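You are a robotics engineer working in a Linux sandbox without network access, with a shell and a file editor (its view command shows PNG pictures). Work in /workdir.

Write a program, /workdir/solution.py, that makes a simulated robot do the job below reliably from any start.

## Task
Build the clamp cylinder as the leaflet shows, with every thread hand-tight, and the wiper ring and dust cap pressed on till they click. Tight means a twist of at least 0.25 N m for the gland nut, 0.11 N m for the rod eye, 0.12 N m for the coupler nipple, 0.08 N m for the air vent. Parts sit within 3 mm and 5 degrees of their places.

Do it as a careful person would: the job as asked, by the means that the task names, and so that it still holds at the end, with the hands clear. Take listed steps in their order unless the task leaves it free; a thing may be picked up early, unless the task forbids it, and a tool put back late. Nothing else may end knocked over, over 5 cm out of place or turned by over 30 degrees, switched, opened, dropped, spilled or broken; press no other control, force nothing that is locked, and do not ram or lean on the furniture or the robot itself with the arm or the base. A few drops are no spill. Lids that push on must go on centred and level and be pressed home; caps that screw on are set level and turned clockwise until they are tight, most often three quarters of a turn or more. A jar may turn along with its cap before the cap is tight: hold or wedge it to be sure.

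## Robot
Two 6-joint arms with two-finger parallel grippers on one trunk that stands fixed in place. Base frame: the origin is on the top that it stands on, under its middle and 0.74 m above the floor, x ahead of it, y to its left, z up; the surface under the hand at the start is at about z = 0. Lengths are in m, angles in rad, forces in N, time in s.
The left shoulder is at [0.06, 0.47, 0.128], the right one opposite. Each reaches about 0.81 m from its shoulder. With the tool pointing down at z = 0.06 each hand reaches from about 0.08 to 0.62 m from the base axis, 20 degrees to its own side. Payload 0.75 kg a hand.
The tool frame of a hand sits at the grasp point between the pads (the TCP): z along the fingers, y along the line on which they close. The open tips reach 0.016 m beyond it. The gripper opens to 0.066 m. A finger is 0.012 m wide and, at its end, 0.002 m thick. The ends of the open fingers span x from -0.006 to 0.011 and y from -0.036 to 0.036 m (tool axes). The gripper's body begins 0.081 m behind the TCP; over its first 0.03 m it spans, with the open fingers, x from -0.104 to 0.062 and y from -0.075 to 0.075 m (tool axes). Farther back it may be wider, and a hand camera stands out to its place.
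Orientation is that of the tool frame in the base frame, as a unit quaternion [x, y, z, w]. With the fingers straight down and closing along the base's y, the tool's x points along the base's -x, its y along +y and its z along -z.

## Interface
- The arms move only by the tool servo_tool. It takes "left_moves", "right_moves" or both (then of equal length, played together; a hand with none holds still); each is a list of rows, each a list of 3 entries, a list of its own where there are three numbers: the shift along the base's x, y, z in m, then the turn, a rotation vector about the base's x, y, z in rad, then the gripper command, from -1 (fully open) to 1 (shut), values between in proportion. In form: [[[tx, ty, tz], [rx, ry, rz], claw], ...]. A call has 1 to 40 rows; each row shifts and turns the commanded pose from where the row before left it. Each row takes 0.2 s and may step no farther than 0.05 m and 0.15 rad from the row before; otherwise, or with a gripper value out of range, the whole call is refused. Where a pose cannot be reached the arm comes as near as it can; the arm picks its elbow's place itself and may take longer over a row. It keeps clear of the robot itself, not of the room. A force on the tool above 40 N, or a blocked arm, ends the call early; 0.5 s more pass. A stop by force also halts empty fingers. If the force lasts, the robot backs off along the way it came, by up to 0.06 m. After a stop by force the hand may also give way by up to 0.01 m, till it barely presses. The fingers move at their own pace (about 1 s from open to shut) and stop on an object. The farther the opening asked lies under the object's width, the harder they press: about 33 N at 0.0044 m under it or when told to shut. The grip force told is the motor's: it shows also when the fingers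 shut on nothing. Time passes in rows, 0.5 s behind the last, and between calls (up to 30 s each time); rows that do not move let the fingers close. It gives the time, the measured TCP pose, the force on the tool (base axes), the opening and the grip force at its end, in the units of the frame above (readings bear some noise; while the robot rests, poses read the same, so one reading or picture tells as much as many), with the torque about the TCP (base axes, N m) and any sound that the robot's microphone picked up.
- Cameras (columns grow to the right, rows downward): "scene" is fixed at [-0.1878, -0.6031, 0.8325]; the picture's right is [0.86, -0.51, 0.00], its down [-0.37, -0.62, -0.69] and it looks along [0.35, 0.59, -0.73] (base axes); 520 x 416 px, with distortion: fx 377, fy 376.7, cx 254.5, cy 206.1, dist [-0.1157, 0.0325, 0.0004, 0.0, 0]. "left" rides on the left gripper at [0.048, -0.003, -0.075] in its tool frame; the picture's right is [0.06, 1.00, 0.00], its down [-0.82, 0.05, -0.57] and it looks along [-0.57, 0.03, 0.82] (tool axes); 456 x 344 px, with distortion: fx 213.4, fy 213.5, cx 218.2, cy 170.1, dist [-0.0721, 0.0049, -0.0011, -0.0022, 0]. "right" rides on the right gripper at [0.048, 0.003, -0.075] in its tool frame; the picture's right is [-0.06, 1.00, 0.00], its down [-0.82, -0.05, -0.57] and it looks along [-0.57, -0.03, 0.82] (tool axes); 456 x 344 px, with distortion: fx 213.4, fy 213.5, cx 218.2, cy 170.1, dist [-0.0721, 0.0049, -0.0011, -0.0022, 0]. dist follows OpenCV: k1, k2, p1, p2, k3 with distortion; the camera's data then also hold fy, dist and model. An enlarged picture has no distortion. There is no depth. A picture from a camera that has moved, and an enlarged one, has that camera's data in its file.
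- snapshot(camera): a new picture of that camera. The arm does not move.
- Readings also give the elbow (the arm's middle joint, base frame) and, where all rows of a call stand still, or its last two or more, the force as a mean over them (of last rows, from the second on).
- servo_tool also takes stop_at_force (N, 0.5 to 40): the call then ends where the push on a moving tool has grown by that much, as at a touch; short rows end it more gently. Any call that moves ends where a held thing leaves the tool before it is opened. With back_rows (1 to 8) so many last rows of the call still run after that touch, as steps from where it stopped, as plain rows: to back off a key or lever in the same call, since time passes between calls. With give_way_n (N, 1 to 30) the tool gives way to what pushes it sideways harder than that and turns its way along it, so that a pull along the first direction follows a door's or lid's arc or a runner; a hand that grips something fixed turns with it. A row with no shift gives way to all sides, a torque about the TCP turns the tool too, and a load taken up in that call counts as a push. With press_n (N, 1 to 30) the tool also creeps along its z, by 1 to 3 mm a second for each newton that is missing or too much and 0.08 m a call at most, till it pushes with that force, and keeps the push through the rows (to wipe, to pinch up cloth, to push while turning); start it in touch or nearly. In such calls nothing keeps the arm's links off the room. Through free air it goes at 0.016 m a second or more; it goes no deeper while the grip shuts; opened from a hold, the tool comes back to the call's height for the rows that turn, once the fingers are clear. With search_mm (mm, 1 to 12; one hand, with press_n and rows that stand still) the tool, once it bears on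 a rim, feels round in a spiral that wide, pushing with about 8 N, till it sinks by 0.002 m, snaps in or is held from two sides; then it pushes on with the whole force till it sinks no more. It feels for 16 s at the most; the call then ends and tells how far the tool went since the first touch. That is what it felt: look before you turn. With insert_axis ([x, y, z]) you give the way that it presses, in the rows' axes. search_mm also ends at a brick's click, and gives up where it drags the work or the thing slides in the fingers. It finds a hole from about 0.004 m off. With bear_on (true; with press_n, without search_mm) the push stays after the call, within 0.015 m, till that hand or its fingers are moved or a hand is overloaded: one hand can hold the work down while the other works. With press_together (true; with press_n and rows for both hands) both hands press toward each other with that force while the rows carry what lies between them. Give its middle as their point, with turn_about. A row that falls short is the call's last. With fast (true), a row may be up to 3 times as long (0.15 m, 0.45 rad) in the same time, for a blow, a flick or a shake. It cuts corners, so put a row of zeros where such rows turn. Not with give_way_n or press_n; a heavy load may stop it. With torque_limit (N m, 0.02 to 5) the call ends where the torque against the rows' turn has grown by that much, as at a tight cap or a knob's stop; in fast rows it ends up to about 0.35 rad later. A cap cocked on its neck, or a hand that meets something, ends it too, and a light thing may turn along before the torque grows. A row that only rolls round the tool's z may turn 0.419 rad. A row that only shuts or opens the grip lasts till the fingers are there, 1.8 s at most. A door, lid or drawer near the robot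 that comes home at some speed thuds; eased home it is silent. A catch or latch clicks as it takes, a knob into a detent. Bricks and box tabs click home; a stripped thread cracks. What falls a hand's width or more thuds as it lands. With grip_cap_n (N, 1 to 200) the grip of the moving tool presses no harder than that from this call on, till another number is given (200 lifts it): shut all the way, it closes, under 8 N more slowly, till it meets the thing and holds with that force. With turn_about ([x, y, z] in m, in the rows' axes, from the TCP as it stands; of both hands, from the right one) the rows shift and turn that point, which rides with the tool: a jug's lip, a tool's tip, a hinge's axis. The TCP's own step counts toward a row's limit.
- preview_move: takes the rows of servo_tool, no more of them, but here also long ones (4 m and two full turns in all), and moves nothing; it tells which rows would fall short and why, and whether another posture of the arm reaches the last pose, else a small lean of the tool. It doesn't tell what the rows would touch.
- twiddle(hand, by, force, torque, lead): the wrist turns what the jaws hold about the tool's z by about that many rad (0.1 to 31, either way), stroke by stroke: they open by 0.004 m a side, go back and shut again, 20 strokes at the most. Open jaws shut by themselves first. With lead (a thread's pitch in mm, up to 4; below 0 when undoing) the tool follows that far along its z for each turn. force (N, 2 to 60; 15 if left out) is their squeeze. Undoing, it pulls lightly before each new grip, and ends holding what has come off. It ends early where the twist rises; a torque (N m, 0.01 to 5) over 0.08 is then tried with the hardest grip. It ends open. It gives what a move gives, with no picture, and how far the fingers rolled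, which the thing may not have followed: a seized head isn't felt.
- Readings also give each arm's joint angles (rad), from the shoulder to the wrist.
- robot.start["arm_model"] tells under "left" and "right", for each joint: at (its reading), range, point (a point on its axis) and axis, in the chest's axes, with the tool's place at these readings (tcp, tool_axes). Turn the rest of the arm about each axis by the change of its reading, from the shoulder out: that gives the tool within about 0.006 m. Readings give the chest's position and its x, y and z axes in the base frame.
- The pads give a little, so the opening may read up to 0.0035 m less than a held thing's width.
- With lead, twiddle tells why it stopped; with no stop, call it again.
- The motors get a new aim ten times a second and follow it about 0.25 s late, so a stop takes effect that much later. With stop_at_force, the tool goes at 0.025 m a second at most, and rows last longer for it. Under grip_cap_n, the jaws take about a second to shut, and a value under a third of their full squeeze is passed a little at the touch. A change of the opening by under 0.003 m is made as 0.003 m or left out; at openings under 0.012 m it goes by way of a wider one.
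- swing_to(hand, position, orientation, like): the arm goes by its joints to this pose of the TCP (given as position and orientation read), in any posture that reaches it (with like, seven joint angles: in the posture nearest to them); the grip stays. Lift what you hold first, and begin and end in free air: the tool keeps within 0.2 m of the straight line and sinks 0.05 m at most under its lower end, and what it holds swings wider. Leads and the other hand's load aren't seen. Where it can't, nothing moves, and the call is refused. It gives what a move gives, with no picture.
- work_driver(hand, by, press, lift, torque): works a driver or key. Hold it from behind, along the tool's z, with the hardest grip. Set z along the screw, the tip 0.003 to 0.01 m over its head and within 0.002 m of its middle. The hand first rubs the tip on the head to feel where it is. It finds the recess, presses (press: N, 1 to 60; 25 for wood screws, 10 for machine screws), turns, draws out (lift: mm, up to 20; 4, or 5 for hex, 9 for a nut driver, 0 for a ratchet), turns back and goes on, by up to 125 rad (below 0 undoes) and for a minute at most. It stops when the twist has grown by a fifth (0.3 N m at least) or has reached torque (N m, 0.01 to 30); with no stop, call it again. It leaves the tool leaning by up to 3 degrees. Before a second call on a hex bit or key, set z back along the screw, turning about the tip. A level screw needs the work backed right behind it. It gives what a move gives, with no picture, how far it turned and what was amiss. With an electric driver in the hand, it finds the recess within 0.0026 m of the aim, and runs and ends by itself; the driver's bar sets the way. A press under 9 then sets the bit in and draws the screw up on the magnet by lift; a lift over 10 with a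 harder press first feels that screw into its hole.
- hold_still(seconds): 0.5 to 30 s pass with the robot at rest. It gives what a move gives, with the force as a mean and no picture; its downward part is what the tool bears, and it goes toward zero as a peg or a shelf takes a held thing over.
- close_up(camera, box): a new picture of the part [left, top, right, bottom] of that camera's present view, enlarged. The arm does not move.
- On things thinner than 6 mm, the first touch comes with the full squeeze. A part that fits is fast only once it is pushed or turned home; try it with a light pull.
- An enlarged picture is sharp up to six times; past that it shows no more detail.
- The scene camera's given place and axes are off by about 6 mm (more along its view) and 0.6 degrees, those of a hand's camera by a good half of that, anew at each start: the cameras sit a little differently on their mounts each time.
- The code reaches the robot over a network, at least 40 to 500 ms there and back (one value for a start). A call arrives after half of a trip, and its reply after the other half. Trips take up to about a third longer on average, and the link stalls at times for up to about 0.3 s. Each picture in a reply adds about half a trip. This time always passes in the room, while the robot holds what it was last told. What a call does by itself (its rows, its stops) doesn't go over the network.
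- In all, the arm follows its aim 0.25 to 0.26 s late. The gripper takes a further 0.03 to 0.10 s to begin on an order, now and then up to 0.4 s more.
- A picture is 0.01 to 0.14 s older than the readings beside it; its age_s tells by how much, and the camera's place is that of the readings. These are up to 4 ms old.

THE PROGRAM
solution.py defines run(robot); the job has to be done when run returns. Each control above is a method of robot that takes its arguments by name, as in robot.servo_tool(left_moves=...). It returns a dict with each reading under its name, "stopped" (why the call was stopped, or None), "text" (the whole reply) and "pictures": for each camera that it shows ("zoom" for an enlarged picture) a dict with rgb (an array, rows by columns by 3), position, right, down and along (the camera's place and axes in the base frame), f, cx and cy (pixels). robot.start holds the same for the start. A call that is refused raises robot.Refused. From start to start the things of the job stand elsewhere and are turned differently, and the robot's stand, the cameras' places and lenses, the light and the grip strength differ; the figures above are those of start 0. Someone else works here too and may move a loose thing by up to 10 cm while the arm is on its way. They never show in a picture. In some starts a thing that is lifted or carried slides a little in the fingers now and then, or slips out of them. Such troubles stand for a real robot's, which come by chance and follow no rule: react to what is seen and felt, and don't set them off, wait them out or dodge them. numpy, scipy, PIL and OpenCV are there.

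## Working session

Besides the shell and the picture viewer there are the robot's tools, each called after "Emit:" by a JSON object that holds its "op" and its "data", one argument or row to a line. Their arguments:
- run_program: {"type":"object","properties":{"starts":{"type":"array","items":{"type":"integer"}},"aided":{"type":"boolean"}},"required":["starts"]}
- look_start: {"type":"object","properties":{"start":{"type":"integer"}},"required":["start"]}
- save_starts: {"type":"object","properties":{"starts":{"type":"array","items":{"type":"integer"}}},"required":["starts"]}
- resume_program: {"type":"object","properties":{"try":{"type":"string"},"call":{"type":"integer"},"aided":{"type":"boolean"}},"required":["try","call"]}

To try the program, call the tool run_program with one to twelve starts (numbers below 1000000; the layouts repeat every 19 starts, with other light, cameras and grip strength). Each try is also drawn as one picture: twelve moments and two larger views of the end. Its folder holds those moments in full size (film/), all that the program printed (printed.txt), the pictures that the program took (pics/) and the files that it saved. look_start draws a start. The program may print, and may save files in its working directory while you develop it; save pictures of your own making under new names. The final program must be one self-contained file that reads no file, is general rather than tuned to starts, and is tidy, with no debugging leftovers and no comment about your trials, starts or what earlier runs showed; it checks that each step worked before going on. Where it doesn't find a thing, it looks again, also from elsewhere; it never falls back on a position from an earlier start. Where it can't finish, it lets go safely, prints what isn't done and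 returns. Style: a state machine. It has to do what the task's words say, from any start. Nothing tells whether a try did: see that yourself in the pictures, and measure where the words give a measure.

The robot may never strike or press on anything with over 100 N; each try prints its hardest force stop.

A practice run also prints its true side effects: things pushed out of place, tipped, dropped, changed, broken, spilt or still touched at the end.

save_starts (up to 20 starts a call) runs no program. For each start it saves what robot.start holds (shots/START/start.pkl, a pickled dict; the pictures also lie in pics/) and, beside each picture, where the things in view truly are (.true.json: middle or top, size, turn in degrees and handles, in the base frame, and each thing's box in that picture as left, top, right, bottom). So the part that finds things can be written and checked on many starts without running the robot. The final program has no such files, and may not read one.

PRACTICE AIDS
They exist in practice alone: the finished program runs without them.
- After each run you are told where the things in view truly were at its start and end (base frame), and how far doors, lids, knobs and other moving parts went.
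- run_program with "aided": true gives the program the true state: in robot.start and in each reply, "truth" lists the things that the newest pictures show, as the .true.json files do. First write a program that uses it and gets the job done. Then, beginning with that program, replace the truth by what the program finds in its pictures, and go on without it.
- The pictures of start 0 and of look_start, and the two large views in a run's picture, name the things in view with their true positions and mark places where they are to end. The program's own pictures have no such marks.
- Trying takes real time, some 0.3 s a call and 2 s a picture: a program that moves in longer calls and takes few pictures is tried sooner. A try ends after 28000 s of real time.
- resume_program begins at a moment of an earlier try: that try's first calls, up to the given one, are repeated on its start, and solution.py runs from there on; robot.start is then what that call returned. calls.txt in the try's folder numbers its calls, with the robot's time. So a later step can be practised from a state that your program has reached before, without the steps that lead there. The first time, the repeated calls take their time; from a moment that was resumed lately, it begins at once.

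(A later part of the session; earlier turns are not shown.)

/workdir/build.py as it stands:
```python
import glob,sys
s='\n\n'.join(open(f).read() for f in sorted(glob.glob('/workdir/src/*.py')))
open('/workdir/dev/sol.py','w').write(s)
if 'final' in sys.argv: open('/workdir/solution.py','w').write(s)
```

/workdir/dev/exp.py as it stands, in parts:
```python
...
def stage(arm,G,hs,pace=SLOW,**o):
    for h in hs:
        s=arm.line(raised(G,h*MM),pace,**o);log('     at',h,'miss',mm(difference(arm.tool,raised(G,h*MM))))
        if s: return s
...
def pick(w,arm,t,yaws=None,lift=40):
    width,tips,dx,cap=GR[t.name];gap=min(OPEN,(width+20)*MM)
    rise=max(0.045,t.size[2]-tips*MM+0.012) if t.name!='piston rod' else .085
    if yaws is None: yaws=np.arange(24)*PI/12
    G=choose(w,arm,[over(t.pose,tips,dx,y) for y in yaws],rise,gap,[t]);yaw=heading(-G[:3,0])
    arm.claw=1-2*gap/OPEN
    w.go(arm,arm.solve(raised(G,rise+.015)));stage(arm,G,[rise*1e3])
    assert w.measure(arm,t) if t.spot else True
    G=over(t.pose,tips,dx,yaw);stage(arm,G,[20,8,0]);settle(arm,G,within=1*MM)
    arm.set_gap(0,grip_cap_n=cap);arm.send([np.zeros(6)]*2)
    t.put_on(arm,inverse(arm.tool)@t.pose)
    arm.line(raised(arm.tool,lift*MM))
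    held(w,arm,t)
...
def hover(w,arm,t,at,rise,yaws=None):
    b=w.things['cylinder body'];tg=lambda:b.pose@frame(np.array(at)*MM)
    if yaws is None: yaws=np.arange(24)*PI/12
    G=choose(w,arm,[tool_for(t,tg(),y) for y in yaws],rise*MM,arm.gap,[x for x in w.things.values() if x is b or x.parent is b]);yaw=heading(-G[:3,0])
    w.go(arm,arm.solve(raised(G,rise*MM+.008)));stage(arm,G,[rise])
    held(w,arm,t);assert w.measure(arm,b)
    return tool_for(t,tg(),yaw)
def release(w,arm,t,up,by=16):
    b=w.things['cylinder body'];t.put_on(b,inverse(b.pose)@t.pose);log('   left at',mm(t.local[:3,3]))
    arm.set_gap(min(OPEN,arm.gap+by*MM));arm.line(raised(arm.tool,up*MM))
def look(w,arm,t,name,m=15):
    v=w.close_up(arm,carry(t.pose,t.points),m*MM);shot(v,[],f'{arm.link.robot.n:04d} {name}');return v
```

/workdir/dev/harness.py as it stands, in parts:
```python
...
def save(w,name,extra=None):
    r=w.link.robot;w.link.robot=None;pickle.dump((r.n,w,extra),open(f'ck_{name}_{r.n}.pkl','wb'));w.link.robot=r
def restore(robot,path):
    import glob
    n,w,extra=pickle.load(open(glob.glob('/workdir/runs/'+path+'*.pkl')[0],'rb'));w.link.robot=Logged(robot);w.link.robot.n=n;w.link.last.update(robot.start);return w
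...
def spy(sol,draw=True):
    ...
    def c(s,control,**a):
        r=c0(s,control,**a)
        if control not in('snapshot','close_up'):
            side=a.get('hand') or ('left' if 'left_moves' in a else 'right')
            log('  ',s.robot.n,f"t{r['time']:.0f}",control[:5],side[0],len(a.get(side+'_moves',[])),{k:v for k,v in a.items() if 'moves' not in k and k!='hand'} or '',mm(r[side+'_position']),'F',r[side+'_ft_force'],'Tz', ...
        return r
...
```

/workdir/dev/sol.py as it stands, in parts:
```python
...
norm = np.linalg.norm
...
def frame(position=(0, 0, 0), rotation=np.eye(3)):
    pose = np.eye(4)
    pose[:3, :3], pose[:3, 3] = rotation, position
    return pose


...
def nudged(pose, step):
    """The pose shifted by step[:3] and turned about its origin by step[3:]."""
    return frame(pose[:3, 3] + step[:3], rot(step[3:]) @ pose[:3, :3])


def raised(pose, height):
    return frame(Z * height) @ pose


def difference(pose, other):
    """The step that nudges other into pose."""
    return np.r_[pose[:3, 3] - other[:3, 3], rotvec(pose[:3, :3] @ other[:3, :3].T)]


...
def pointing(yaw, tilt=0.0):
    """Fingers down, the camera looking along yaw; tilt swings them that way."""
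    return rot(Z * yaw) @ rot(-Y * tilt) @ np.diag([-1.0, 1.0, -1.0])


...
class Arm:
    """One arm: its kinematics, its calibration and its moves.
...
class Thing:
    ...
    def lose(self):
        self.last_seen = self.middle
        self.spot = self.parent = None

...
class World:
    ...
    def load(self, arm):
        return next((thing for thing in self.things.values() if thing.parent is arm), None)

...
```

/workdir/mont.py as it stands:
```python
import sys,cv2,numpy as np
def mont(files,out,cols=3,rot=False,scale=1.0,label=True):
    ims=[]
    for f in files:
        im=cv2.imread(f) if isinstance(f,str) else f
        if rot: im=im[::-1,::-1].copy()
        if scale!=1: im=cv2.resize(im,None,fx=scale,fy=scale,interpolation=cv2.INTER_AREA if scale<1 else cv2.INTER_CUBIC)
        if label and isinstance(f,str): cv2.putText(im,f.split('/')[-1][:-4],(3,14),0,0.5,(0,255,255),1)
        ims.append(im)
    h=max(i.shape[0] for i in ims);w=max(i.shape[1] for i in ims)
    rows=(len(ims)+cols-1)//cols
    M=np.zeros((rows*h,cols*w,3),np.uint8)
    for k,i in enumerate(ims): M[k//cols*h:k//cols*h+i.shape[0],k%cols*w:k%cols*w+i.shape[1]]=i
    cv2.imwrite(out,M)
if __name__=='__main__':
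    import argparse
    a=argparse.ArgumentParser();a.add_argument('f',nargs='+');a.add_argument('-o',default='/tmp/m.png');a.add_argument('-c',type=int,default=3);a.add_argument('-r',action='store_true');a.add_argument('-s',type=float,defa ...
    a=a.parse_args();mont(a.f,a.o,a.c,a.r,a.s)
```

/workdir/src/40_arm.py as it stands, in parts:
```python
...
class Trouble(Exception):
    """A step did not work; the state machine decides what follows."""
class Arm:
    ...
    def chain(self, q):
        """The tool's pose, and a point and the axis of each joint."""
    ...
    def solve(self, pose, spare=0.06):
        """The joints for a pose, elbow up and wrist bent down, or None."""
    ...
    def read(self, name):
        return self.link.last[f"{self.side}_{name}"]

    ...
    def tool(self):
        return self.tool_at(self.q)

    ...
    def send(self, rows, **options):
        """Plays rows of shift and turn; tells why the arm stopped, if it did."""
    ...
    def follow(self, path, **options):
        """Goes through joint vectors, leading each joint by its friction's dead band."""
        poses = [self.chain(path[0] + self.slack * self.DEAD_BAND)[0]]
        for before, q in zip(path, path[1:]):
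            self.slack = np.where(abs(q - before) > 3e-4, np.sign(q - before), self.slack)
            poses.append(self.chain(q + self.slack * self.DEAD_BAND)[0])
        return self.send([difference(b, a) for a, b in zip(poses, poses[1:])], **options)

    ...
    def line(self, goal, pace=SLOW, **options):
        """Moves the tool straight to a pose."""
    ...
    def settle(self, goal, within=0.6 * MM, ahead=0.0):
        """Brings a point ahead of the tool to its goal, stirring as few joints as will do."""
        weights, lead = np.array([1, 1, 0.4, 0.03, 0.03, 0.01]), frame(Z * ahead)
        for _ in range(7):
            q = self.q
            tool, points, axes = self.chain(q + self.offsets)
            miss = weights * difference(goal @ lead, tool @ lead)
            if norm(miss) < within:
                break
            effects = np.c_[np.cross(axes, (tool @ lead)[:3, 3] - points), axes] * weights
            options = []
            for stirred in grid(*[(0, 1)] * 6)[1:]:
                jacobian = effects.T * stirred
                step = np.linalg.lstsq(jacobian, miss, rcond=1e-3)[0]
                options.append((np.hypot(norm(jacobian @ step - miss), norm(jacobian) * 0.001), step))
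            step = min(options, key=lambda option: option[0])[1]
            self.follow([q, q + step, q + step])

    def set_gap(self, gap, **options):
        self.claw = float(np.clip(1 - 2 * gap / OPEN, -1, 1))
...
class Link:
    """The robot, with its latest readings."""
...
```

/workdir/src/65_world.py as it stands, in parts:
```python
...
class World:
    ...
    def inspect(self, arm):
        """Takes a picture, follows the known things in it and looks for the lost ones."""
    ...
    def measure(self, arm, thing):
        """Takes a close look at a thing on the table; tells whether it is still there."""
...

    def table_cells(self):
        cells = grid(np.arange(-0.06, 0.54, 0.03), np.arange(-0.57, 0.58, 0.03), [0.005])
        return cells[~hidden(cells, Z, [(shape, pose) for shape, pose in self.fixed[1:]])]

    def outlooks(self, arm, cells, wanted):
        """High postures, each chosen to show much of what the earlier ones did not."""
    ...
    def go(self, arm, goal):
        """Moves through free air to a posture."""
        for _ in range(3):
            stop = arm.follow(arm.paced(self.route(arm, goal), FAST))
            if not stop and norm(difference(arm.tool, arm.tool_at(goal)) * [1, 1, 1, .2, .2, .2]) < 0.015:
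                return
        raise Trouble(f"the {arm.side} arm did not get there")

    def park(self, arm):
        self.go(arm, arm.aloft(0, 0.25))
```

View /tmp/a.png

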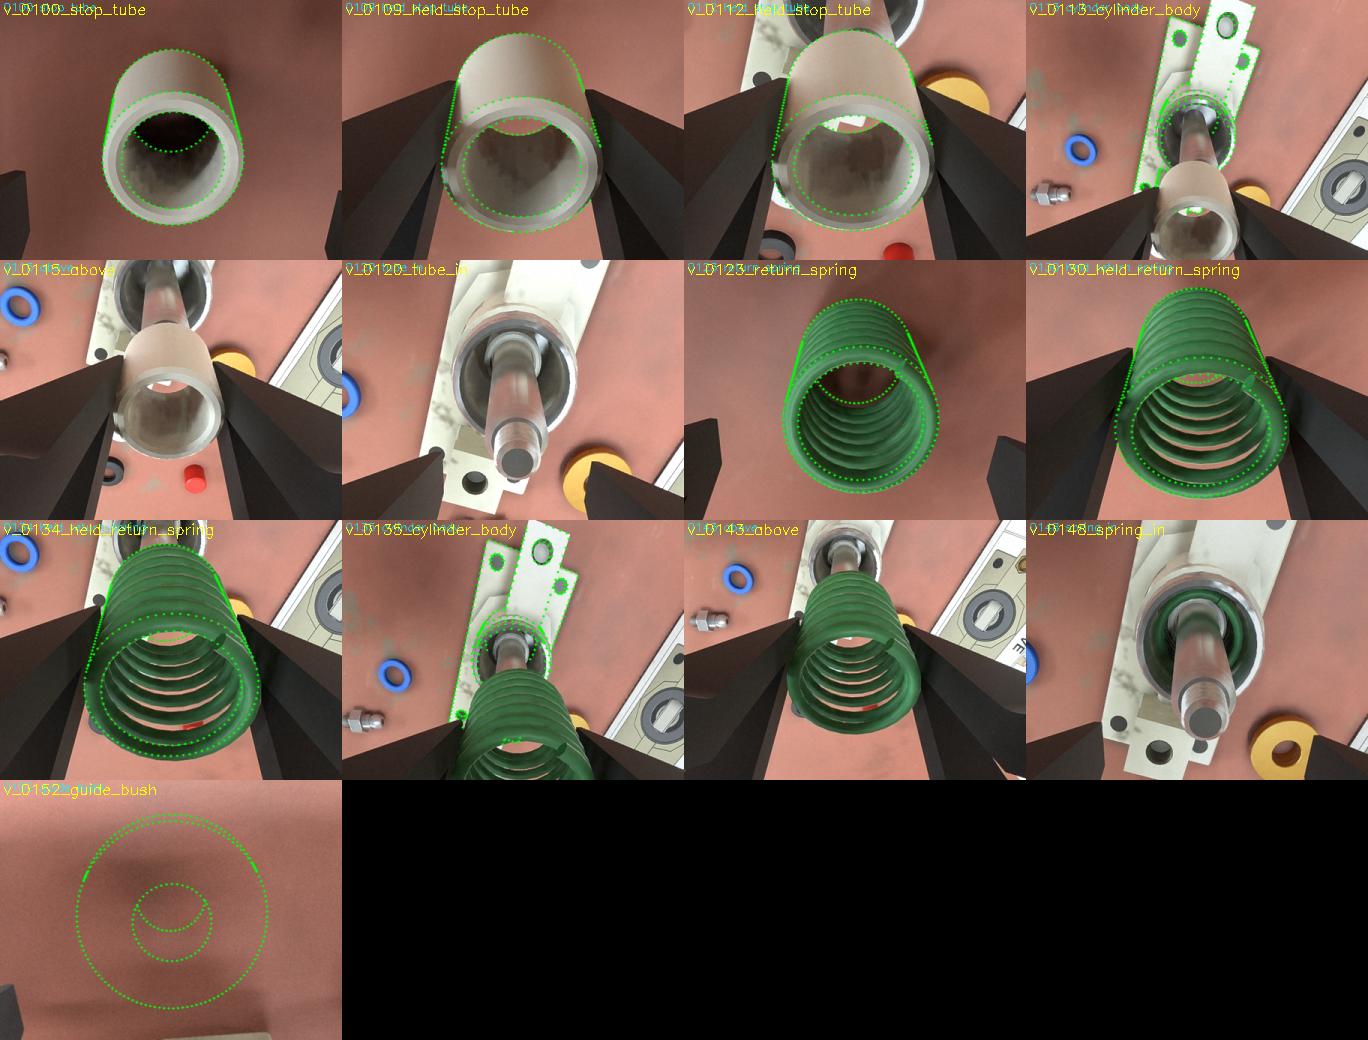

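```bash
cd /workdir/dev && cat > t7.py <<'E'
from lab import *
L=[]
for d in sys.argv[3:]: L+=load('../runs/'+d)[(1 if L else 0):]
lk=Link(types.SimpleNamespace(start=L[0][3]));a=Arm(lk,sys.argv[1]);C=a.tool;qp=a.q;cp=qp
lo,hi=map(int,sys.argv[2].split('-'))
f=lambda x,k=1e3:' '.join(f'{v*k:6.1f}' for v in x)
for n,name,arg,r in L[1:]:
    lk.last.update(r)
    if name=='servo_tool' and a.side+'_moves' in arg:
        for m in arg[a.side+'_moves']: C=nudged(C,np.r_[m[0],m[1]])
        qc=a.solve(C,-1);q=a.q;tool,pts,ax=a.chain(q);J=np.c_[np.cross(ax,tool[:3,3]-pts),ax]
        tau=-J@np.r_[a.read('ft_force'),a.read('ft_torque')]
        if lo<=n<=hi: print(n,'dc',f((qc-cp)[:5]),'|dq',f((q-qp)[:5]),'|e',f((qc-q)[:5]),'|tau',' '.join(f'{v:5.2f}' for v in tau),r['stopped'] or '')
        qp=q;cp=qc
E
python3 t7.py left 98-147 015_start10 016_start10 017_start10
```

```text
98 dc -253.6 -488.0 1178.6    2.2 -674.4 |dq -252.4 -514.9 1175.6    6.8 -674.4 |e   -8.6   24.8    7.5   13.4  -15.9 |tau -0.20  0.87  1.11 -0.21  0.21 -0.07 
99 dc   12.2   49.0   23.6  -11.1  -64.8 |dq    0.4   44.0   34.2   -5.8  -73.8 |e    3.2   29.8   -3.1    8.1   -6.8 |tau  0.02  0.71  0.96 -0.07  0.18 -0.06 
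101 dc    5.8   54.4   27.0   -5.5  -77.8 |dq    9.2   55.0   34.3   -7.9  -74.9 |e   -0.1   29.2  -10.4   10.5   -9.7 |tau  0.01  0.08 -0.62  0.06 -0.36  0.08 
102 dc  -10.6   25.4    9.6    5.4  -45.6 |dq   -3.3   21.8    7.2    0.8  -50.2 |e   -7.4   32.8   -8.1   15.1   -5.0 |tau -0.12  0.59  0.57 -0.08  0.05 -0.07 
103 dc    0.0   22.2   12.2    1.3  -24.0 |dq   -6.8   26.3    7.3    6.1  -21.0 |e   -0.5   28.8   -3.1   10.3   -8.0 |tau -0.12  0.90  0.71  0.05 -0.01  0.06 
104 dc   11.9    0.1   -0.1   -0.1   10.1 |dq    5.2   -1.3    5.5    0.1    5.2 |e    6.1   30.2   -8.8   10.1   -3.1 |tau  0.16  0.39  0.33  0.08  0.09 -0.03 
105 dc    0.0  -19.9    0.4   -4.9  -14.3 |dq    6.3   -1.2   -0.0  -13.3   -9.3 |e   -0.2   11.5   -8.4   18.5   -8.1 |tau  0.27 -0.09  1.41  0.14  0.85  0.04 
106 dc    0.0    0.0    0.0    0.0    0.0 |dq   -0.5    0.1   -0.4    3.8    1.7 |e    0.4   11.3   -8.0   14.8   -9.8 |tau  0.06  0.27  0.96  0.09  0.55  0.01 
107 dc    0.0    0.0    0.0    0.0    0.0 |dq    0.0    0.0    0.0    0.0    0.0 |e    0.4   11.3   -8.0   14.8   -9.8 |tau -0.19  0.32  1.40 -0.06  0.79 -0.03 
108 dc    0.0  -85.5  -71.1   -1.4  144.6 |dq    1.0  -87.2  -59.2   -1.6  143.5 |e   -0.6   13.0  -19.9   14.9   -8.7 |tau  0.13 -1.08 -1.10  0.10 -0.10  0.02 
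110 dc  247.5  473.7 -1230.2    3.1  783.2 |dq  257.4  500.9 -1267.1   -3.2  788.8 |e  -10.4  -14.2   17.0   21.2  -14.2 |tau -0.23  0.97  2.09 -0.04  1.47  0.06 
111 dc  -17.5  -26.6   56.9    8.5  -31.4 |dq  -14.2  -17.1   61.0    6.9  -33.5 |e  -13.8  -23.7   12.9   22.8  -12.2 |tau -0.06  0.21  2.70  0.03  2.44 -0.06 
114 dc   -0.1  -12.9   14.9   10.9  -13.0 |dq   -0.9  -10.6   10.5   12.5   -9.1 |e  -13.0  -26.0   17.4   21.2  -16.1 |tau -0.27  0.54  2.88 -0.06  2.42 -0.02 
116 dc   14.2  -15.0  105.3  -17.1  -92.5 |dq    4.9  -21.8  111.7  -14.4  -96.8 |e   -3.8  -19.1   11.0   18.6  -11.7 |tau -0.36  0.16  2.45 -0.12  2.11  0.06 
117 dc    1.6   30.8  183.0    0.8 -191.6 |dq    2.1   -2.6  197.6    2.4 -197.5 |e   -4.2   14.3   -3.6   16.9   -5.8 |tau  0.03  1.61  1.89  0.07  0.70  0.04 
118 dc    0.0    0.0    0.0    0.0    0.0 |dq    0.3    0.1    5.1    0.1   -4.9 |e   -4.5   14.2   -8.7   16.8   -0.9 |tau -0.28  0.90  1.09 -0.12  0.44 -0.04 
119 dc    0.1    3.5 -290.0   -0.2  274.5 |dq   -0.2   10.0 -281.2   -4.1  276.8 |e   -4.3    7.7  -17.6   20.7   -3.1 |tau  0.57 -1.37 -2.91  0.13 -1.93 -0.04 
121 dc  448.8 -1114.5 1618.5   13.9 -509.9 |dq  463.9 -1136.3 1583.4   15.1 -479.3 |e  -19.4   29.4   17.5   19.5  -33.8 |tau  0.13  0.40  0.97  0.09  0.11 -0.06 
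122 dc   13.5   58.3   54.3  -11.6 -100.6 |dq   17.6   49.9   57.9  -13.3  -97.8 |e  -23.5   37.9   13.9   21.3  -36.7 |tau  0.15  0.20  0.40  0.25 -0.11  0.07 
124 dc    1.1   70.7   55.0    9.0 -122.6 |dq    3.6   59.9   60.3    8.6 -115.6 |e  -26.0   48.7    8.6   21.7  -43.7 |tau -0.14  0.47  0.79 -0.13 -0.07 -0.01 
125 dc   -9.7   43.8   22.5   -6.4  -68.7 |dq   -5.8   45.3   20.3  -10.8  -64.1 |e  -30.0   47.2   10.9   26.1  -48.3 |tau  0.14  0.26  0.32  0.26 -0.11  0.07 
126 dc   10.1   25.1   19.8   11.2  -47.8 |dq    3.7   16.0   20.8   10.7  -42.2 |e  -23.6   56.3    9.9   26.5  -53.9 |tau  0.05  0.26  0.57  0.02 -0.02 -0.04 
127 dc    0.0    0.0    0.0    0.0    0.0 |dq    0.2    2.8    0.4    0.3   -3.3 |e  -23.8   53.6    9.4   26.2  -50.5 |tau -0.01  0.43  0.87  0.06  0.11  0.04 
128 dc    0.0    0.0    0.0    0.0    0.0 |dq    0.0    0.0    0.0    0.0    0.0 |e  -23.8   53.6    9.4   26.2  -50.5 |tau -0.10  0.37  0.65 -0.07  0.06  0.00 
129 dc    0.1 -137.8 -104.7   -3.1  213.4 |dq    3.0 -127.2  -87.1   -2.1  206.4 |e  -26.7   43.0   -8.2   25.2  -43.5 |tau  0.11 -0.68 -1.39  0.16 -0.05  0.02 
131 dc -469.4 1114.1 -1835.7   -0.7  774.9 |dq -491.6 1194.4 -1878.2    3.4  752.9 |e   -4.5  -37.3   34.4   21.2  -21.5 |tau -0.47  0.45  2.62 -0.21  2.54  0.03 
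132 dc    9.8  -53.8   40.8    0.0  -13.6 |dq    7.0  -59.8   51.0    0.0  -17.1 |e   -1.7  -31.2   24.2   21.2  -18.0 |tau  0.14 -0.20  2.32  0.03  2.52  0.01 
133 dc  -12.5   -7.1   40.1   -0.1  -33.6 |dq   -2.2  -13.9   52.5   -0.1  -41.5 |e  -12.0  -24.5   11.7   21.2  -10.1 |tau -0.44  0.48  2.59 -0.16  2.30 -0.02 
136 dc    0.1   22.5    1.3   -8.0   -0.5 |dq   -0.4    0.1    5.2   -7.1   -3.5 |e  -11.5   -2.1    7.9   20.4   -7.1 |tau -0.70  0.45  0.87 -0.29  0.58  0.06 
137 dc   -0.0    4.2  -19.2    6.3   -0.1 |dq    0.1    8.8  -17.0    7.0    8.8 |e  -11.6   -6.7    5.7   19.6  -16.0 |tau -0.12 -1.47 -3.15 -0.06 -2.26 -0.04 
138 dc    0.0    1.2   21.5   -7.3    0.2 |dq    0.0    0.3    7.2   -5.0    0.0 |e  -11.6   -5.8   19.9   17.3  -15.8 |tau  0.19  0.62  0.26  0.07 -0.05  0.05 
139 dc   -0.0    0.0   -0.0    0.0   -2.0 |dq   -0.5    3.6   -0.5   -0.2   -1.3 |e  -11.1   -9.4   20.4   17.5  -16.5 |tau  0.11  0.83  1.10  0.03  0.57 -0.02 
140 dc   -0.1  -20.2   -0.9    5.3    0.4 |dq   -0.0   -0.6    1.7    4.4   -1.9 |e  -11.2  -29.0   17.8   18.4  -14.2 |tau -0.56  0.39  2.10 -0.16  1.85 -0.04 
141 dc   -0.0   -4.2   -0.3   -5.3    0.1 |dq   -0.0   -6.2    0.4   -6.0   -4.0 |e  -11.1  -27.0   17.1   19.2  -10.0 |tau -0.34  0.52  2.68 -0.14  2.35 -0.07 
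142 dc    0.1   -0.2    4.4    6.6   -0.3 |dq   -0.3   -0.3    0.4    5.9    5.6 |e  -10.8  -26.9   21.0   19.9  -15.9 |tau -0.25  0.96  2.75  0.01  2.18  0.09 
144 dc   -4.4  -30.8  241.2    6.6 -213.1 |dq   -5.1  -33.5  248.3    6.6 -212.3 |e  -10.1  -24.2   14.0   19.9  -16.7 |tau -0.24  0.02  2.68 -0.06  2.32 -0.07 
145 dc    0.9   27.6  114.1    0.3 -130.0 |dq   -0.4    1.2  122.6    1.7 -137.1 |e   -8.8    2.3    5.5   18.6   -9.5 |tau -0.12  0.54  0.95 -0.02  0.43 -0.07 
146 dc    0.0    0.0    0.0    0.0    0.0 |dq   -0.1    0.3   -0.6    1.9    1.3 |e   -8.7    1.9    6.1   16.6  -10.8 |tau -0.21  1.47  1.50 -0.08  0.48 -0.07 
147 dc    0.1    8.6 -298.3   -0.1  277.5 |dq   -0.1   10.2 -291.7   -3.0  279.2 |e   -8.5    0.3   -0.5   19.6  -12.5 |tau  0.28 -1.31 -2.66  0.07 -1.76  0.05 
```

```bash
cd /workdir && python3 - <<'E'
def sub(f,a,b):
    s=open(f).read(); assert a in s,(f,a); open(f,'w').write(s.replace(a,b))
sub('src/40_arm.py',"""            self.follow([q, q + step, q + step])
""","""            self.follow([q, q + step, q + step])
            self.slack[(self.q - q) * step < 0.3 * step ** 2] *= 0.6
""")
sub('src/40_arm.py',"range(7)","range(8)")
sub('src/65_world.py','''    def table_cells(self):''','''    def find(self, thing):
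        """Looks for a lost thing, first around where it was last seen, then everywhere."""
        cells = self.table_cells()
        last = np.zeros(3) if thing.last_seen is None else thing.last_seen
        nearby = np.exp(-(norm((cells - last)[:, :2], axis=1) / 0.15) ** 2)
        for wanted, count in ((nearby, 3), (np.ones(len(cells)), 9)):
            for arm in sorted(self.arms, key=lambda arm: norm(arm.shoulder - last)):
                for q in itertools.islice(self.outlooks(arm, cells, wanted), count):
                    self.go(arm, q)
                    self.inspect(arm)
                    if thing.pose is not None:
                        return
                self.park(arm)
        raise Trouble(f"the {thing} is nowhere to be seen")

    def table_cells(self):''')
s=open('dev/exp.py').read()
s=s.replace("    assert w.measure(arm,t) if t.spot else True\n","    if t.spot and not w.measure(arm,t):\n        t.lose();arm.line(raised(arm.tool,.08));w.find(t);return pick(w,arm,t,yaws,lift)\n")
open('dev/exp.py','w').write(s)
s=open('dev/harness.py').read()
s=s.replace("""'F',r[side+'_ft_force'],'Tz',r[side+'_ft_torque'][2],'gap',""","""'F',' '.join(f'{x:.0f}' for x in r[side+'_ft_force']),'Tz',r[side+'_ft_torque'][2],'roll',r[side+'_joint angles'][6],'gap',""")
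s=s.replace("r[side+'_grip_force'],r['stopped'] or '',","round(r[side+'_grip_force']),r['stopped'] or '',' '.join(l for l in r['text'].split('\\n') if not l.startswith(('time','left_','right_','chest','pictures','stopped')))[:300],")
open('dev/harness.py','w').write(s)
E
python3 build.py; cat > solution.py <<'E'
import sys; sys.path.insert(0,'/workdir/dev')
from exp import *
def run(robot):
    spy(sol);w=restore(robot,'017_start10/ck_parked');L,R=w.arms;T=w.things;b=T['cylinder body']
    t=T['guide bush'];pick(w,R,t)
    G=hover(w,R,t,(0,0,98),95);settle(R,raised(G,.09),ahead=.03)
    stage(R,G,[65,20,-2],stop_at_force=8);release(w,R,t,80,12);look(w,R,t,'bush in');save(w,'bushin')
    t=T['rod seal'];pick(w,R,t)
    G=hover(w,R,t,(0,0,120),72);settle(R,raised(G,.067),ahead=.018)
    stage(R,G,[40,10,0],stop_at_force=8);release(w,R,t,80,12);look(w,R,t,'seal in');save(w,'sealin')
    t=T['gland nut'];pick(w,R,t)
    G=hover(w,R,t,(0,0,99),95);settle(R,raised(G,.09),ahead=.024)
    stage(R,G,[45,25],stop_at_force=8);settle(R,raised(G,.022),ahead=.024);save(w,'nutover',G)
    stage(R,G,[18,15,12,9,6,3,0],stop_at_force=8);look(w,R,t,'nut on');save(w,'nuton',G)
E
```

```text
(no output)
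```

Emit:
{"op": "resume_program", "data": {
  "try": "017_start10",
  "call": 149
}}

```text
start 10: the program crashed; ended at 318 s after 42 calls; force stops 0; side effects: none; picture: runs/018_start10/film.png
truly, at the start (base frame, m): cylinder body middle [0.217, 0.006, 0.056], turned -89.0 degrees; piston rod middle [0.222, 0.146, 0.08], turned 176.0 degrees; stop tube middle [0.087, 0.164, 0.015], turned 129.0 degrees; return spring middle [0.172, 0.371, 0.027], turned 107.0 degrees; guide bush middle [0.299, -0.049, 0.011], turned 89.0 degrees; rod seal middle [0.121, -0.048, 0.004], turned 141.0 degrees; coupler nipple middle [0.096, -0.103, 0.011], turned 107.0 degrees; air vent middle [0.273, -0.387, 0.009], turned 112.0 degrees; dust cap middle [0.317, -0.176, 0.011], turned -98.0 degrees; gland nut middle [0.13, -0.338, 0.02], turned 80.0 degrees; wiper ring middle [0.226, -0.198, 0.006], turned 82.0 degrees; rod eye middle [0.233, -0.125, 0.011], turned -57.0 degrees; leaflet middle [0.453, 0.107, 0.133], turned -95.0 degrees; fitting holder middle [0.1, -0.225, 0.01], turned -90.0 degrees
truly, at the end (base frame, m): cylinder body middle [0.217, 0.006, 0.056], turned -89.0 degrees; piston rod middle [0.217, 0.017, 0.104], turned 162.0 degrees; stop tube middle [0.216, 0.017, 0.059], turned 94.0 degrees; return spring middle [0.217, 0.017, 0.071], turned 78.0 degrees; guide bush middle [0.294, 0.049, 0.011], turned 78.0 degrees; rod seal middle [0.121, -0.048, 0.004], turned 141.0 degrees; coupler nipple middle [0.096, -0.103, 0.011], turned 107.0 degrees; air vent middle [0.273, -0.387, 0.009], turned 112.0 degrees; dust cap middle [0.317, -0.176, 0.011], turned -98.0 degrees; gland nut middle [0.13, -0.338, 0.02], turned 80.0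 degrees; wiper ring middle [0.226, -0.198, 0.006], turned 82.0 degrees; rod eye middle [0.233, -0.125, 0.011], turned -57.0 degrees; leaflet middle [0.453, 0.107, 0.133], turned -95.0 degrees; fitting holder middle [0.1, -0.225, 0.01], turned -90.0 degrees
Traceback (most recent call last):
  File "solution.py", line 7, in run
    stage(R,G,[65,20,-2],stop_at_force=8);release(w,R,t,80,12);look(w,R,t,'bush in');save(w,'bushin')
                                          ~~~~~~~^^^^^^^^^^^^^
  File "/workdir/dev/exp.py", line 60, in release
    arm.set_gap(min(OPEN,arm.gap+by*MM));arm.line(raised(arm.tool,up*MM))
                                         ~~~~~~~~^^^^^^^^^^^^^^^^^^^^^^^^
  File "/workdir/dev/sol.py", line 508, in line
    raise Trouble(f"out of the {self.side} arm's reach")
sol.Trouble: out of the right arm's reach
```

```bash
cd /workdir/runs/018_start10 && cut -c1-170 dbg.txt | tail -52 ; python3 ../../mont.py v_*.png film/*11* -c 4 -s 0.75 -o /tmp/a.png; ls film
```

```text
   151 t264 servo r 3  [295.2 -56.1  71.2] F 4 7 -1 Tz 0.06 roll -2.063 gap 65.9 0  right joints allow a turn about the tool's z of: [5.061, -0.873] 
     at 45.0 miss [-1.4 -2.1 -3.8 -7.8  5.8  5.9]
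   zoom 152 guide bush - 
   153 t267 servo r 12  [295.9 -52.6 151.5] F -0 0 -3 Tz -0.04 roll -2.051 gap 65.9 0  right joints allow a turn about the tool's z of: [5.061, -0.873] 
   154 t270 servo r 8  [281.8 -94.3 303.8] F 2 0 -2 Tz -0.06 roll -2.548 gap 65.9 0  right joints allow a turn about the tool's z of: [5.585, -0.349] 
   zoom 156 air vent q0.11 e0.02 n126 [289.6  64.5   8.5] 
   zoom 156 guide bush q0.14 e0.05 n261 [299.5  61.2  21.8] 
   157 t276 servo r 16  [279.9 -91.9 315.8] F -4 -6 -4 Tz 0.05 roll -1.031 gap 65.9 0  right joints allow a turn about the tool's z of: [4.014, -1.92] 
   zoom 159 guide bush q0.83 e0.83 n172 [300.1  50.7  10.3] 
  choose room 12.4 q [1.11 0.93 0.74 0.05 1.49 0.11]
   160 t280 servo r 11  [308.1  42.8  87. ] F -5 -12 -2 Tz 0.08 roll 0.117 gap 65.9 0  right joints allow a turn about the tool's z of: [2.793, -3.142] 
   161 t282 servo r 3  [303.8  43.5  66. ] F 6 11 1 Tz -0.03 roll 0.119 gap 65.9 0  right joints allow a turn about the tool's z of: [2.793, -3.142] 
     at 45.0 miss [ -1.8  -2.6  -9.3 -21.2   1.9  -2.9]
   zoom 162 guide bush q0.82 e0.82 n245 [301.5  50.4  11.1] [ 1.5 -0.1  0.   5.  -3.4 -0.1]
   163 t284 servo r 3  [303.4  45.5  51.3] F 6 12 -0 Tz -0.07 roll 0.11 gap 65.9 0  right joints allow a turn about the tool's z of: [2.967, -3.142] 
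     at 20 miss [-3.2 -0.3  0.6  4.8  0.8  4.6]
   164 t285 servo r 3  [307.7  45.4  45.9] F -1 -2 1 Tz -0.02 roll 0.11 gap 65.9 0  right joints allow a turn about the tool's z of: [2.793, -3.142] 
     at 8 miss [ 1.1 -0.3  7.3  9.9 -5.1 -0.8]
   165 t286 servo r 3  [307.9  46.   30.5] F 1 1 2 Tz 0.0 roll 0.11 gap 65.9 0  right joints allow a turn about the tool's z of: [2.793, -3.142] 
     at 0 miss [ 1.2  0.2 -0.2  3.  -1.9 -0.7]
   166 t287 servo r 2  [304.9  42.8  26. ] F -3 -7 1 Tz -0.07 roll 0.11 gap 65.9 0  right joints allow a turn about the tool's z of: [2.967, -3.142] 
   167 t288 servo r 2  [307.4  47.4  28.8] F -1 -3 -3 Tz -0.07 roll 0.11 gap 65.9 0  right joints allow a turn about the tool's z of: [2.793, -3.142] 
   168 t290 servo r 2  [306.4  45.9  34.3] F -2 -4 -2 Tz -0.02 roll 0.11 gap 65.9 0  right joints allow a turn about the tool's z of: [2.967, -3.142] 
   169 t291 servo r 2  [308.2  47.5  32.1] F 4 9 0 Tz -0.03 roll 0.11 gap 65.9 0  right joints allow a turn about the tool's z of: [2.967, -3.142] 
   170 t292 servo r 2  [305.1  43.6  29.5] F -1 -2 -1 Tz -0.02 roll 0.11 gap 65.9 0  right joints allow a turn about the tool's z of: [2.967, -3.142] 
   171 t293 servo r 2  [306.3  46.4  28.6] F 3 3 -1 Tz -0.08 roll 0.108 gap 65.9 0  right joints allow a turn about the tool's z of: [2.967, -3.142] 
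   172 t294 servo r 2  [306.5  44.1  28.5] F 1 2 -2 Tz 0.06 roll 0.108 gap 65.9 0  right joints allow a turn about the tool's z of: [2.793, -3.142] 
   173 t295 servo r 2  [308.1  49.   37.7] F 2 3 -2 Tz 0.06 roll 0.108 gap 65.9 0  right joints allow a turn about the tool's z of: [2.793, -3.142] 
     settled [ 1.2  0.2 -0.2  3.  -1.9 -0.7] -> [ 1.3  3.3  7.1 17.1 -7.4  3. ] in 8
   174 t297 servo r 1 {'grip_cap_n': 200} [309.   50.   37.3] F 7 13 -0 Tz 0.08 roll 0.108 gap 44.1 33  right joints allow a turn about the tool's z of: [2.793, -3.142] 
   175 t298 servo r 2  [309.   50.   37.3] F 7 13 0 Tz 0.08 roll 0.108 gap 44.1 33  right joints allow a turn about the tool's z of: [2.793, -3.142] 
   176 t300 servo r 7  [307.4  48.3  50.8] F -5 -9 -1 Tz 0.03 roll 0.112 gap 0.0 26 stopped in row 3 (right hand): the held thing left the tool; the commanded pose is now
   held guide bush e-0.01 n199 [ 8.5 -0.5 37.3] axis [ -45.    -8.4 -999. ] change [  0.3  -0.1   0.2 -10.8  18.3   3.6]
  choose room 30.0 q [ 1.23  0.57  1.04  0.06  1.52 -0.02]
   178 t304 servo r 15  [223.6  25.3 236.1] F 3 8 2 Tz -0.06 roll -0.019 gap 0.0 26  right joints allow a turn about the tool's z of: [2.967, -2.967] 
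   179 t306 servo r 3  [221.2  19.9 231.1] F 5 13 3 Tz -0.03 roll -0.023 gap 0.0 26  right joints allow a turn about the tool's z of: [2.967, -2.967] 
     at 95 miss [ 0.7  0.2  0.9 -1.5  4.4 -0.6]
   held guide bush e-0.07 n182 [ 8.2  0.1 37. ] axis [ -18.     0.9 -999.8] change [-0.1  0.5 -0.1 -1.7 -8.7 -0.3]
   zoom 181 cylinder body q0.84 e0.73 n216 [214.6   7.   57.3] [-0.2  0.1  0.8 -1.3 -1.2  0.4]
   182 t308 servo r 2  [219.   18.9 224.9] F 4 12 4 Tz -0.06 roll -0.023 gap 0.0 26  right joints allow a turn about the tool's z of: [2.967, -2.967] 
   183 t309 servo r 2  [219.8  19.7 223.9] F 4 12 3 Tz 0.06 roll -0.023 gap 0.0 26  right joints allow a turn about the tool's z of: [2.967, -2.967] 
   184 t310 servo r 2  [220.3  18.3 230.6] F -4 -10 -4 Tz 0.04 roll -0.023 gap 0.0 26  right joints allow a turn about the tool's z of: [2.967, -2.967] 
   185 t311 servo r 2  [221.2  21.  227.1] F 0 1 2 Tz 0.06 roll -0.023 gap 0.0 26  right joints allow a turn about the tool's z of: [2.967, -2.967] 
   186 t312 servo r 2  [220.1  18.1 215.4] F 3 5 3 Tz 0.05 roll -0.023 gap 0.0 26  right joints allow a turn about the tool's z of: [2.967, -2.967] 
   187 t314 servo r 2  [220.2  22.3 229.6] F 4 10 4 Tz 0.03 roll -0.019 gap 0.0 26  right joints allow a turn about the tool's z of: [2.967, -2.967] 
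   188 t315 servo r 2  [219.8  17.8 222.8] F 3 10 2 Tz -0.08 roll -0.021 gap 0.0 26  right joints allow a turn about the tool's z of: [2.967, -2.967] 
   189 t316 servo r 2  [220.5  19.3 230.2] F -3 -9 -4 Tz -0.07 roll -0.023 gap 0.0 26  right joints allow a turn about the tool's z of: [2.967, -2.967] 
     settled [ 0.8  0.1  5.9 -1.5  4.5 -0.5] -> [ 0.2 -0.4  5.1  6.1 -5.   0.2] in 8
   190 t317 servo r 5 {'stop_at_force': 8} [220.6  19.8 219.4] F -2 -3 -3 Tz 0.01 roll -0.023 gap 0.0 25 stopped in row 2 (right hand): the force on the tool changed by a
     at 65 miss [ 0.3  0.  19.2 -6.8 -0.9  0.2]
   left at [  0.3   0.4 182.2]
   191 t318 servo r 1  [220.7  20.8 217.3] F 4 12 4 Tz -0.08 roll -0.024 gap 12.1 0  right joints allow a turn about the tool's z of: [2.967, -2.967] 
00_168s.png
01_177s.png
02_190s.png
03_200s.png
04_211s.png
05_228s.png
06_256s.png
07_270s.png
08_285s.png
09_300s.png
10_317s.png
11_318s.png
```

View /workdir/runs/018_start10/film.png

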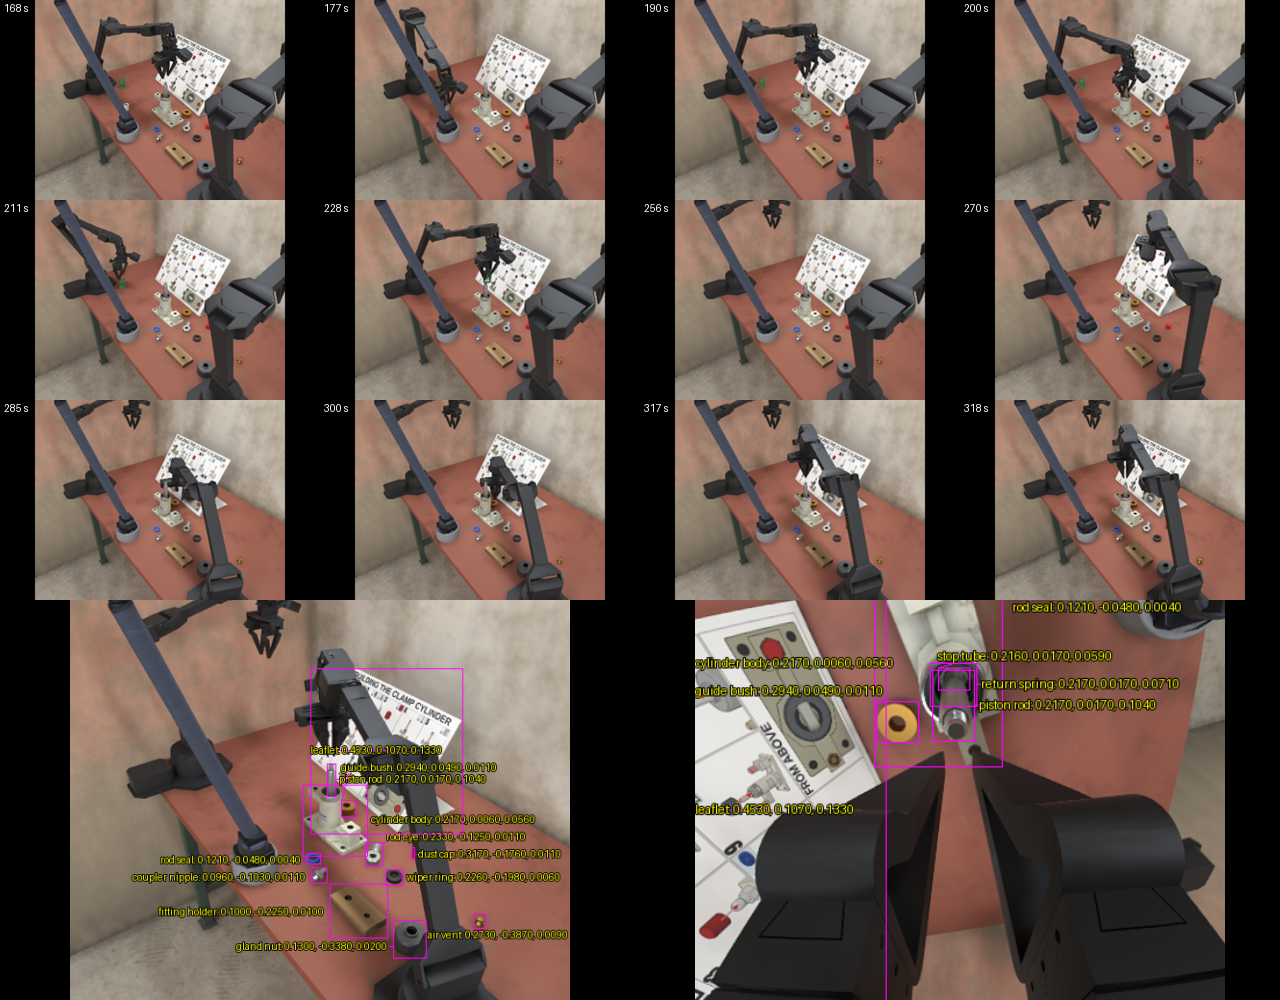

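```bash
cd /workdir/dev && sed -i "s/,'|tau',' '.join(f'{v:5.2f}' for v in tau),r\['stopped'\] or '')/,'F',a.read('ft_force'),(r['stopped'] or '')[:20])/" t7.py && sed -i "s/L+=load('..\/runs\/'+d)\[(1 if L else 0):\]/N=load('..\/runs\/'+d)[(1 if L else 0):];L=[e for e in L if e[0]<N[0][0]]+N/" t7.py && python3 t7.py right 160-191 015_start10 016_start10 017_start10 018_start10; python3 - <<'E'
import sys;sys.path.insert(0,'/workdir/dev')
from harness import *
L=load('/workdir/runs/018_start10')
for e in L:
    if e[0] in(173,176,190): print(e[3]['text'],'\n')
E
```

```text
160 dc   72.9  550.4 -203.6   45.3 -336.7 |dq   60.7  508.5 -122.3   43.9 -391.6 |e   16.1   11.4  -26.3  -18.8    3.8 F [-4.8, -11.6, -2.4] 
161 dc    1.2  -33.6   88.4   14.3  -69.3 |dq    4.6   -9.6   89.2    7.2  -73.7 |e   12.6  -12.6  -27.2  -11.7    8.2 F [6.2, 11.2, 0.6] 
163 dc  -12.9  -10.1   70.5    7.4  -80.9 |dq   -1.4  -22.1   91.2   10.2  -93.4 |e    1.2   -0.6  -47.8  -14.5   20.7 F [5.7, 11.9, -0.4] 
164 dc   -3.8   35.0    7.2   -5.8  -20.9 |dq   -5.6    4.4    9.6   -3.2  -21.1 |e    3.1   30.0  -50.2  -17.2   20.8 F [-0.6, -1.7, 1.3] 
165 dc    9.2   19.6   12.9    0.5  -21.4 |dq    0.2   21.2   10.7    0.1  -24.4 |e   12.1   28.4  -48.0  -16.7   23.8 F [0.8, 0.6, 2.5] 
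166 dc   -0.0   -0.2    0.2    8.1    8.4 |dq    0.3    8.9   -1.4    5.1   17.7 |e   11.8   19.3  -46.4  -13.7   14.5 F [-3.1, -6.8, 0.7] 
167 dc    0.0  -23.9   -2.2   -4.5  -17.1 |dq   -0.2    0.6  -11.1   -0.1  -13.4 |e   12.0   -5.2  -37.5  -18.2   10.8 F [-1.0, -2.6, -2.7] 
168 dc   -0.0   -6.3   -1.1    0.2   16.0 |dq    0.3   -5.9   -7.1    0.1   19.9 |e   11.7   -5.6  -31.6  -18.1    6.9 F [-2.4, -4.2, -1.6] 
169 dc    0.0   -1.0   17.4   -2.4  -19.6 |dq   -0.1   -0.1    7.3   -4.0  -19.6 |e   11.8   -6.5  -21.5  -16.4    6.9 F [4.5, 9.0, 0.3] 
170 dc   -0.0   -0.3    5.1    6.1   10.7 |dq    0.7   -0.7   10.5    3.5   12.9 |e   11.2   -6.2  -26.9  -13.9    4.8 F [-0.8, -1.6, -1.3] 
171 dc    0.0   -2.2    0.1   -5.6  -17.3 |dq    0.3    0.1    2.5    0.1  -18.5 |e   10.9   -8.5  -29.3  -19.5    6.1 F [2.6, 3.4, -1.0] 
172 dc    0.1   -6.3   -1.6   -4.1   10.2 |dq   -0.3    0.3   -0.3   -5.1   10.5 |e   11.3  -15.1  -30.5  -18.5    5.8 F [0.9, 2.0, -2.3] 
173 dc    0.1    2.6  -28.2    5.3    1.7 |dq    0.8   -8.6  -14.4    1.3   -5.1 |e   10.5   -3.9  -44.4  -14.5   12.6 F [2.0, 3.0, -1.9] 
174 dc    0.0    0.0    0.0    0.0    0.0 |dq   -0.5   -2.3    5.6   -0.2  -11.4 |e   11.0   -1.6  -49.9  -14.3   23.9 F [6.7, 12.8, -0.5] 
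175 dc    0.0    0.0    0.0    0.0    0.0 |dq    0.0    0.0    0.0    0.0    0.0 |e   11.0   -1.6  -49.9  -14.3   23.9 F [7.1, 12.6, 0.1] 
176 dc   -0.1   23.3 -152.5    0.4  142.7 |dq    0.3   -1.4  -42.0    2.1   56.9 |e   10.6   23.2 -160.4  -16.0  109.7 F [-5.2, -8.9, -1.0] stopped in row 3 (ri
time: 295.2
left_position: [0.3206, 0.4626, 0.3156]
left_orientation: [0.014, 0.999, -0.014, 0.033]
left_ft_force: [4.3, -0.4, 4.3]
left_ft_torque: [0.02, 0.05, -0.09]
left_finger_gap: 0.0437
left_grip_force: 0.0
left_joint angles: [0.007, -0.328, 0.0, 1.618, 0.028, 1.787, -0.014]
left_elbow: [0.0191, 0.4703, 0.431]
right_position: [0.3081, 0.049, 0.0377]
right_orientation: [-0.476, 0.879, 0.023, -0.013]
right_ft_force: [2.0, 3.0, -1.9]
right_ft_torque: [-0.05, 0.08, 0.06]
right_finger_gap: 0.0659
right_grip_force: 0.0
right_joint angles: [1.107, 0.927, 0.0, 0.723, 0.052, 1.491, 0.108]
right_elbow: [0.183, -0.224, 0.2609]
right joints allow a turn about the tool's z of: [2.793, -3.142]
chest position: [-0.0, 0.0003, 0.1279]
chest axes: [[1.0, 0.0, 0.0], [0.0, 1.0, 0.0], [0.0, 0.0, 1.0]] 

time: 299.8
left_position: [0.3204, 0.4626, 0.3154]
left_orientation: [0.014, 0.999, -0.014, 0.033]
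left_ft_force: [-1.2, 0.5, -0.1]
left_ft_torque: [0.03, -0.08, 0.02]
left_finger_gap: 0.0437
left_grip_force: 0.1
left_joint angles: [0.007, -0.328, 0.0, 1.618, 0.028, 1.787, -0.014]
left_elbow: [0.0191, 0.4703, 0.431]
right_position: [0.3074, 0.0483, 0.0508]
right_orientation: [-0.476, 0.879, 0.021, -0.016]
right_ft_force: [-5.2, -8.9, -1.0]
right_ft_torque: [0.02, -0.06, 0.03]
right_finger_gap: 0.0
right_grip_force: 26.1
right_joint angles: [1.107, 0.923, 0.0, 0.686, 0.054, 1.536, 0.112]
right_elbow: [0.1831, -0.2239, 0.2619]
right joints allow a turn about the tool's z of: [2.793, -3.142]
chest position: [-0.0, 0.0003, 0.1279]
chest axes: [[1.0, 0.0, 0.0], [0.0, 1.0, 0.0], [0.0, 0.0, 1.0]]
stopped in row 3 (right hand): the held thing left the tool; the commanded pose is now the measured one 

time: 317.1
left_position: [0.3204, 0.4627, 0.3154]
left_orientation: [0.014, 0.999, -0.014, 0.033]
left_ft_force: [-0.6, 0.4, -0.3]
left_ft_torque: [0.01, -0.04, 0.01]
left_finger_gap: 0.0437
left_grip_force: 0.1
left_joint angles: [0.007, -0.328, 0.0, 1.618, 0.028, 1.789, -0.014]
left_elbow: [0.0191, 0.4703, 0.431]
right_position: [0.2206, 0.0198, 0.2194]
right_orientation: [-0.594, 0.804, 0.021, -0.012]
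right_ft_force: [-1.7, -3.2, -3.0]
right_ft_torque: [0.02, -0.01, 0.01]
right_finger_gap: 0.0
right_grip_force: 25.4
right_joint angles: [1.234, 0.642, 0.0, 0.639, 0.052, 1.859, -0.023]
right_elbow: [0.135, -0.2549, 0.3329]
right joints allow a turn about the tool's z of: [2.967, -2.967]
chest position: [-0.0, 0.0003, 0.1279]
chest axes: [[1.0, 0.0, 0.0], [0.0, 1.0, 0.0], [0.0, 0.0, 1.0]]
stopped in row 2 (right hand): the force on the tool changed by as much as was asked; the commanded pose now lies on the row's line, as far along as the tool got 
Traceback (most recent call last):
  File "/workdir/dev/t7.py", line 13, in <module>
    if lo<=n<=hi: print(n,'dc',f((qc-cp)[:5]),'|dq',f((q-qp)[:5]),'|e',f((qc-q)[:5]),'F',a.read('ft_force'),(r['stopped'] or '')[:20])
                                  ~~^~~
TypeError: unsupported operand type(s) for -: 'NoneType' and 'float'
```

```bash
cd /workdir && cat > solution.py <<'E'
import sys; sys.path.insert(0,'/workdir/dev')
from exp import *
def run(robot):
    w=restore(robot,'017_start10/ck_parked');L,R=w.arms;out=[]
    def play(q0,ds):
        ps=[R.chain(q0+d)[0] for d in ds];R.send([difference(b,a) for a,b in zip(ps,ps[1:])])
    for r,z in((.56,.08),(.48,.2),(.36,.15)):
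        q0=R.solve(frame(R.shoulder*[1,1,0]+[r*np.cos(.3),r*np.sin(.3),z],pointing(.3)));w.go(R,q0);q0=R.q
        for j,amp,st in((1,.04,.004),(2,.024,.003),(4,.012,.002),(0,.012,.002)):
            E=np.eye(6)[j];c=0
            for s in [st]*int(amp/st)+[-st]*int(2*amp/st)+[st]*int(amp/st):
                play(q0,[E*c,E*(c+s)]);c+=s;out.append(('ramp',r,j,c,R.q-q0,R.read('ft_force'),R.read('ft_torque')))
        step=R.solve(raised(R.tool,.015))-R.q;step[0]=.02;step[3]=.02;step[1]=-.03
        for rows in(1,3):
            for k in range(8):
                c=np.ones(6)*.001*k
                play(q0,[c-.001*(k>0),step*2+c]+[step*2+c]*2+[step*2*(1-(i+1)/rows)+c for i in range(rows)]);out.append(('ilc',r,rows,c[0],R.q-q0))
            play(q0,[c,c*0])
        for k in range(8):
            c=np.ones(6)*.001*k;A=np.array([.01,.04,.025,.006,.008,.008])
            play(q0,[c-.001*(k>0)]+[c+A*(-1)**i*(1-i/12) for i in range(13)]);out.append(('dith',r,0,c[0],R.q-q0))
    pickle.dump(out,open('out.pkl','wb'))
E
```

```text
(no output)
```

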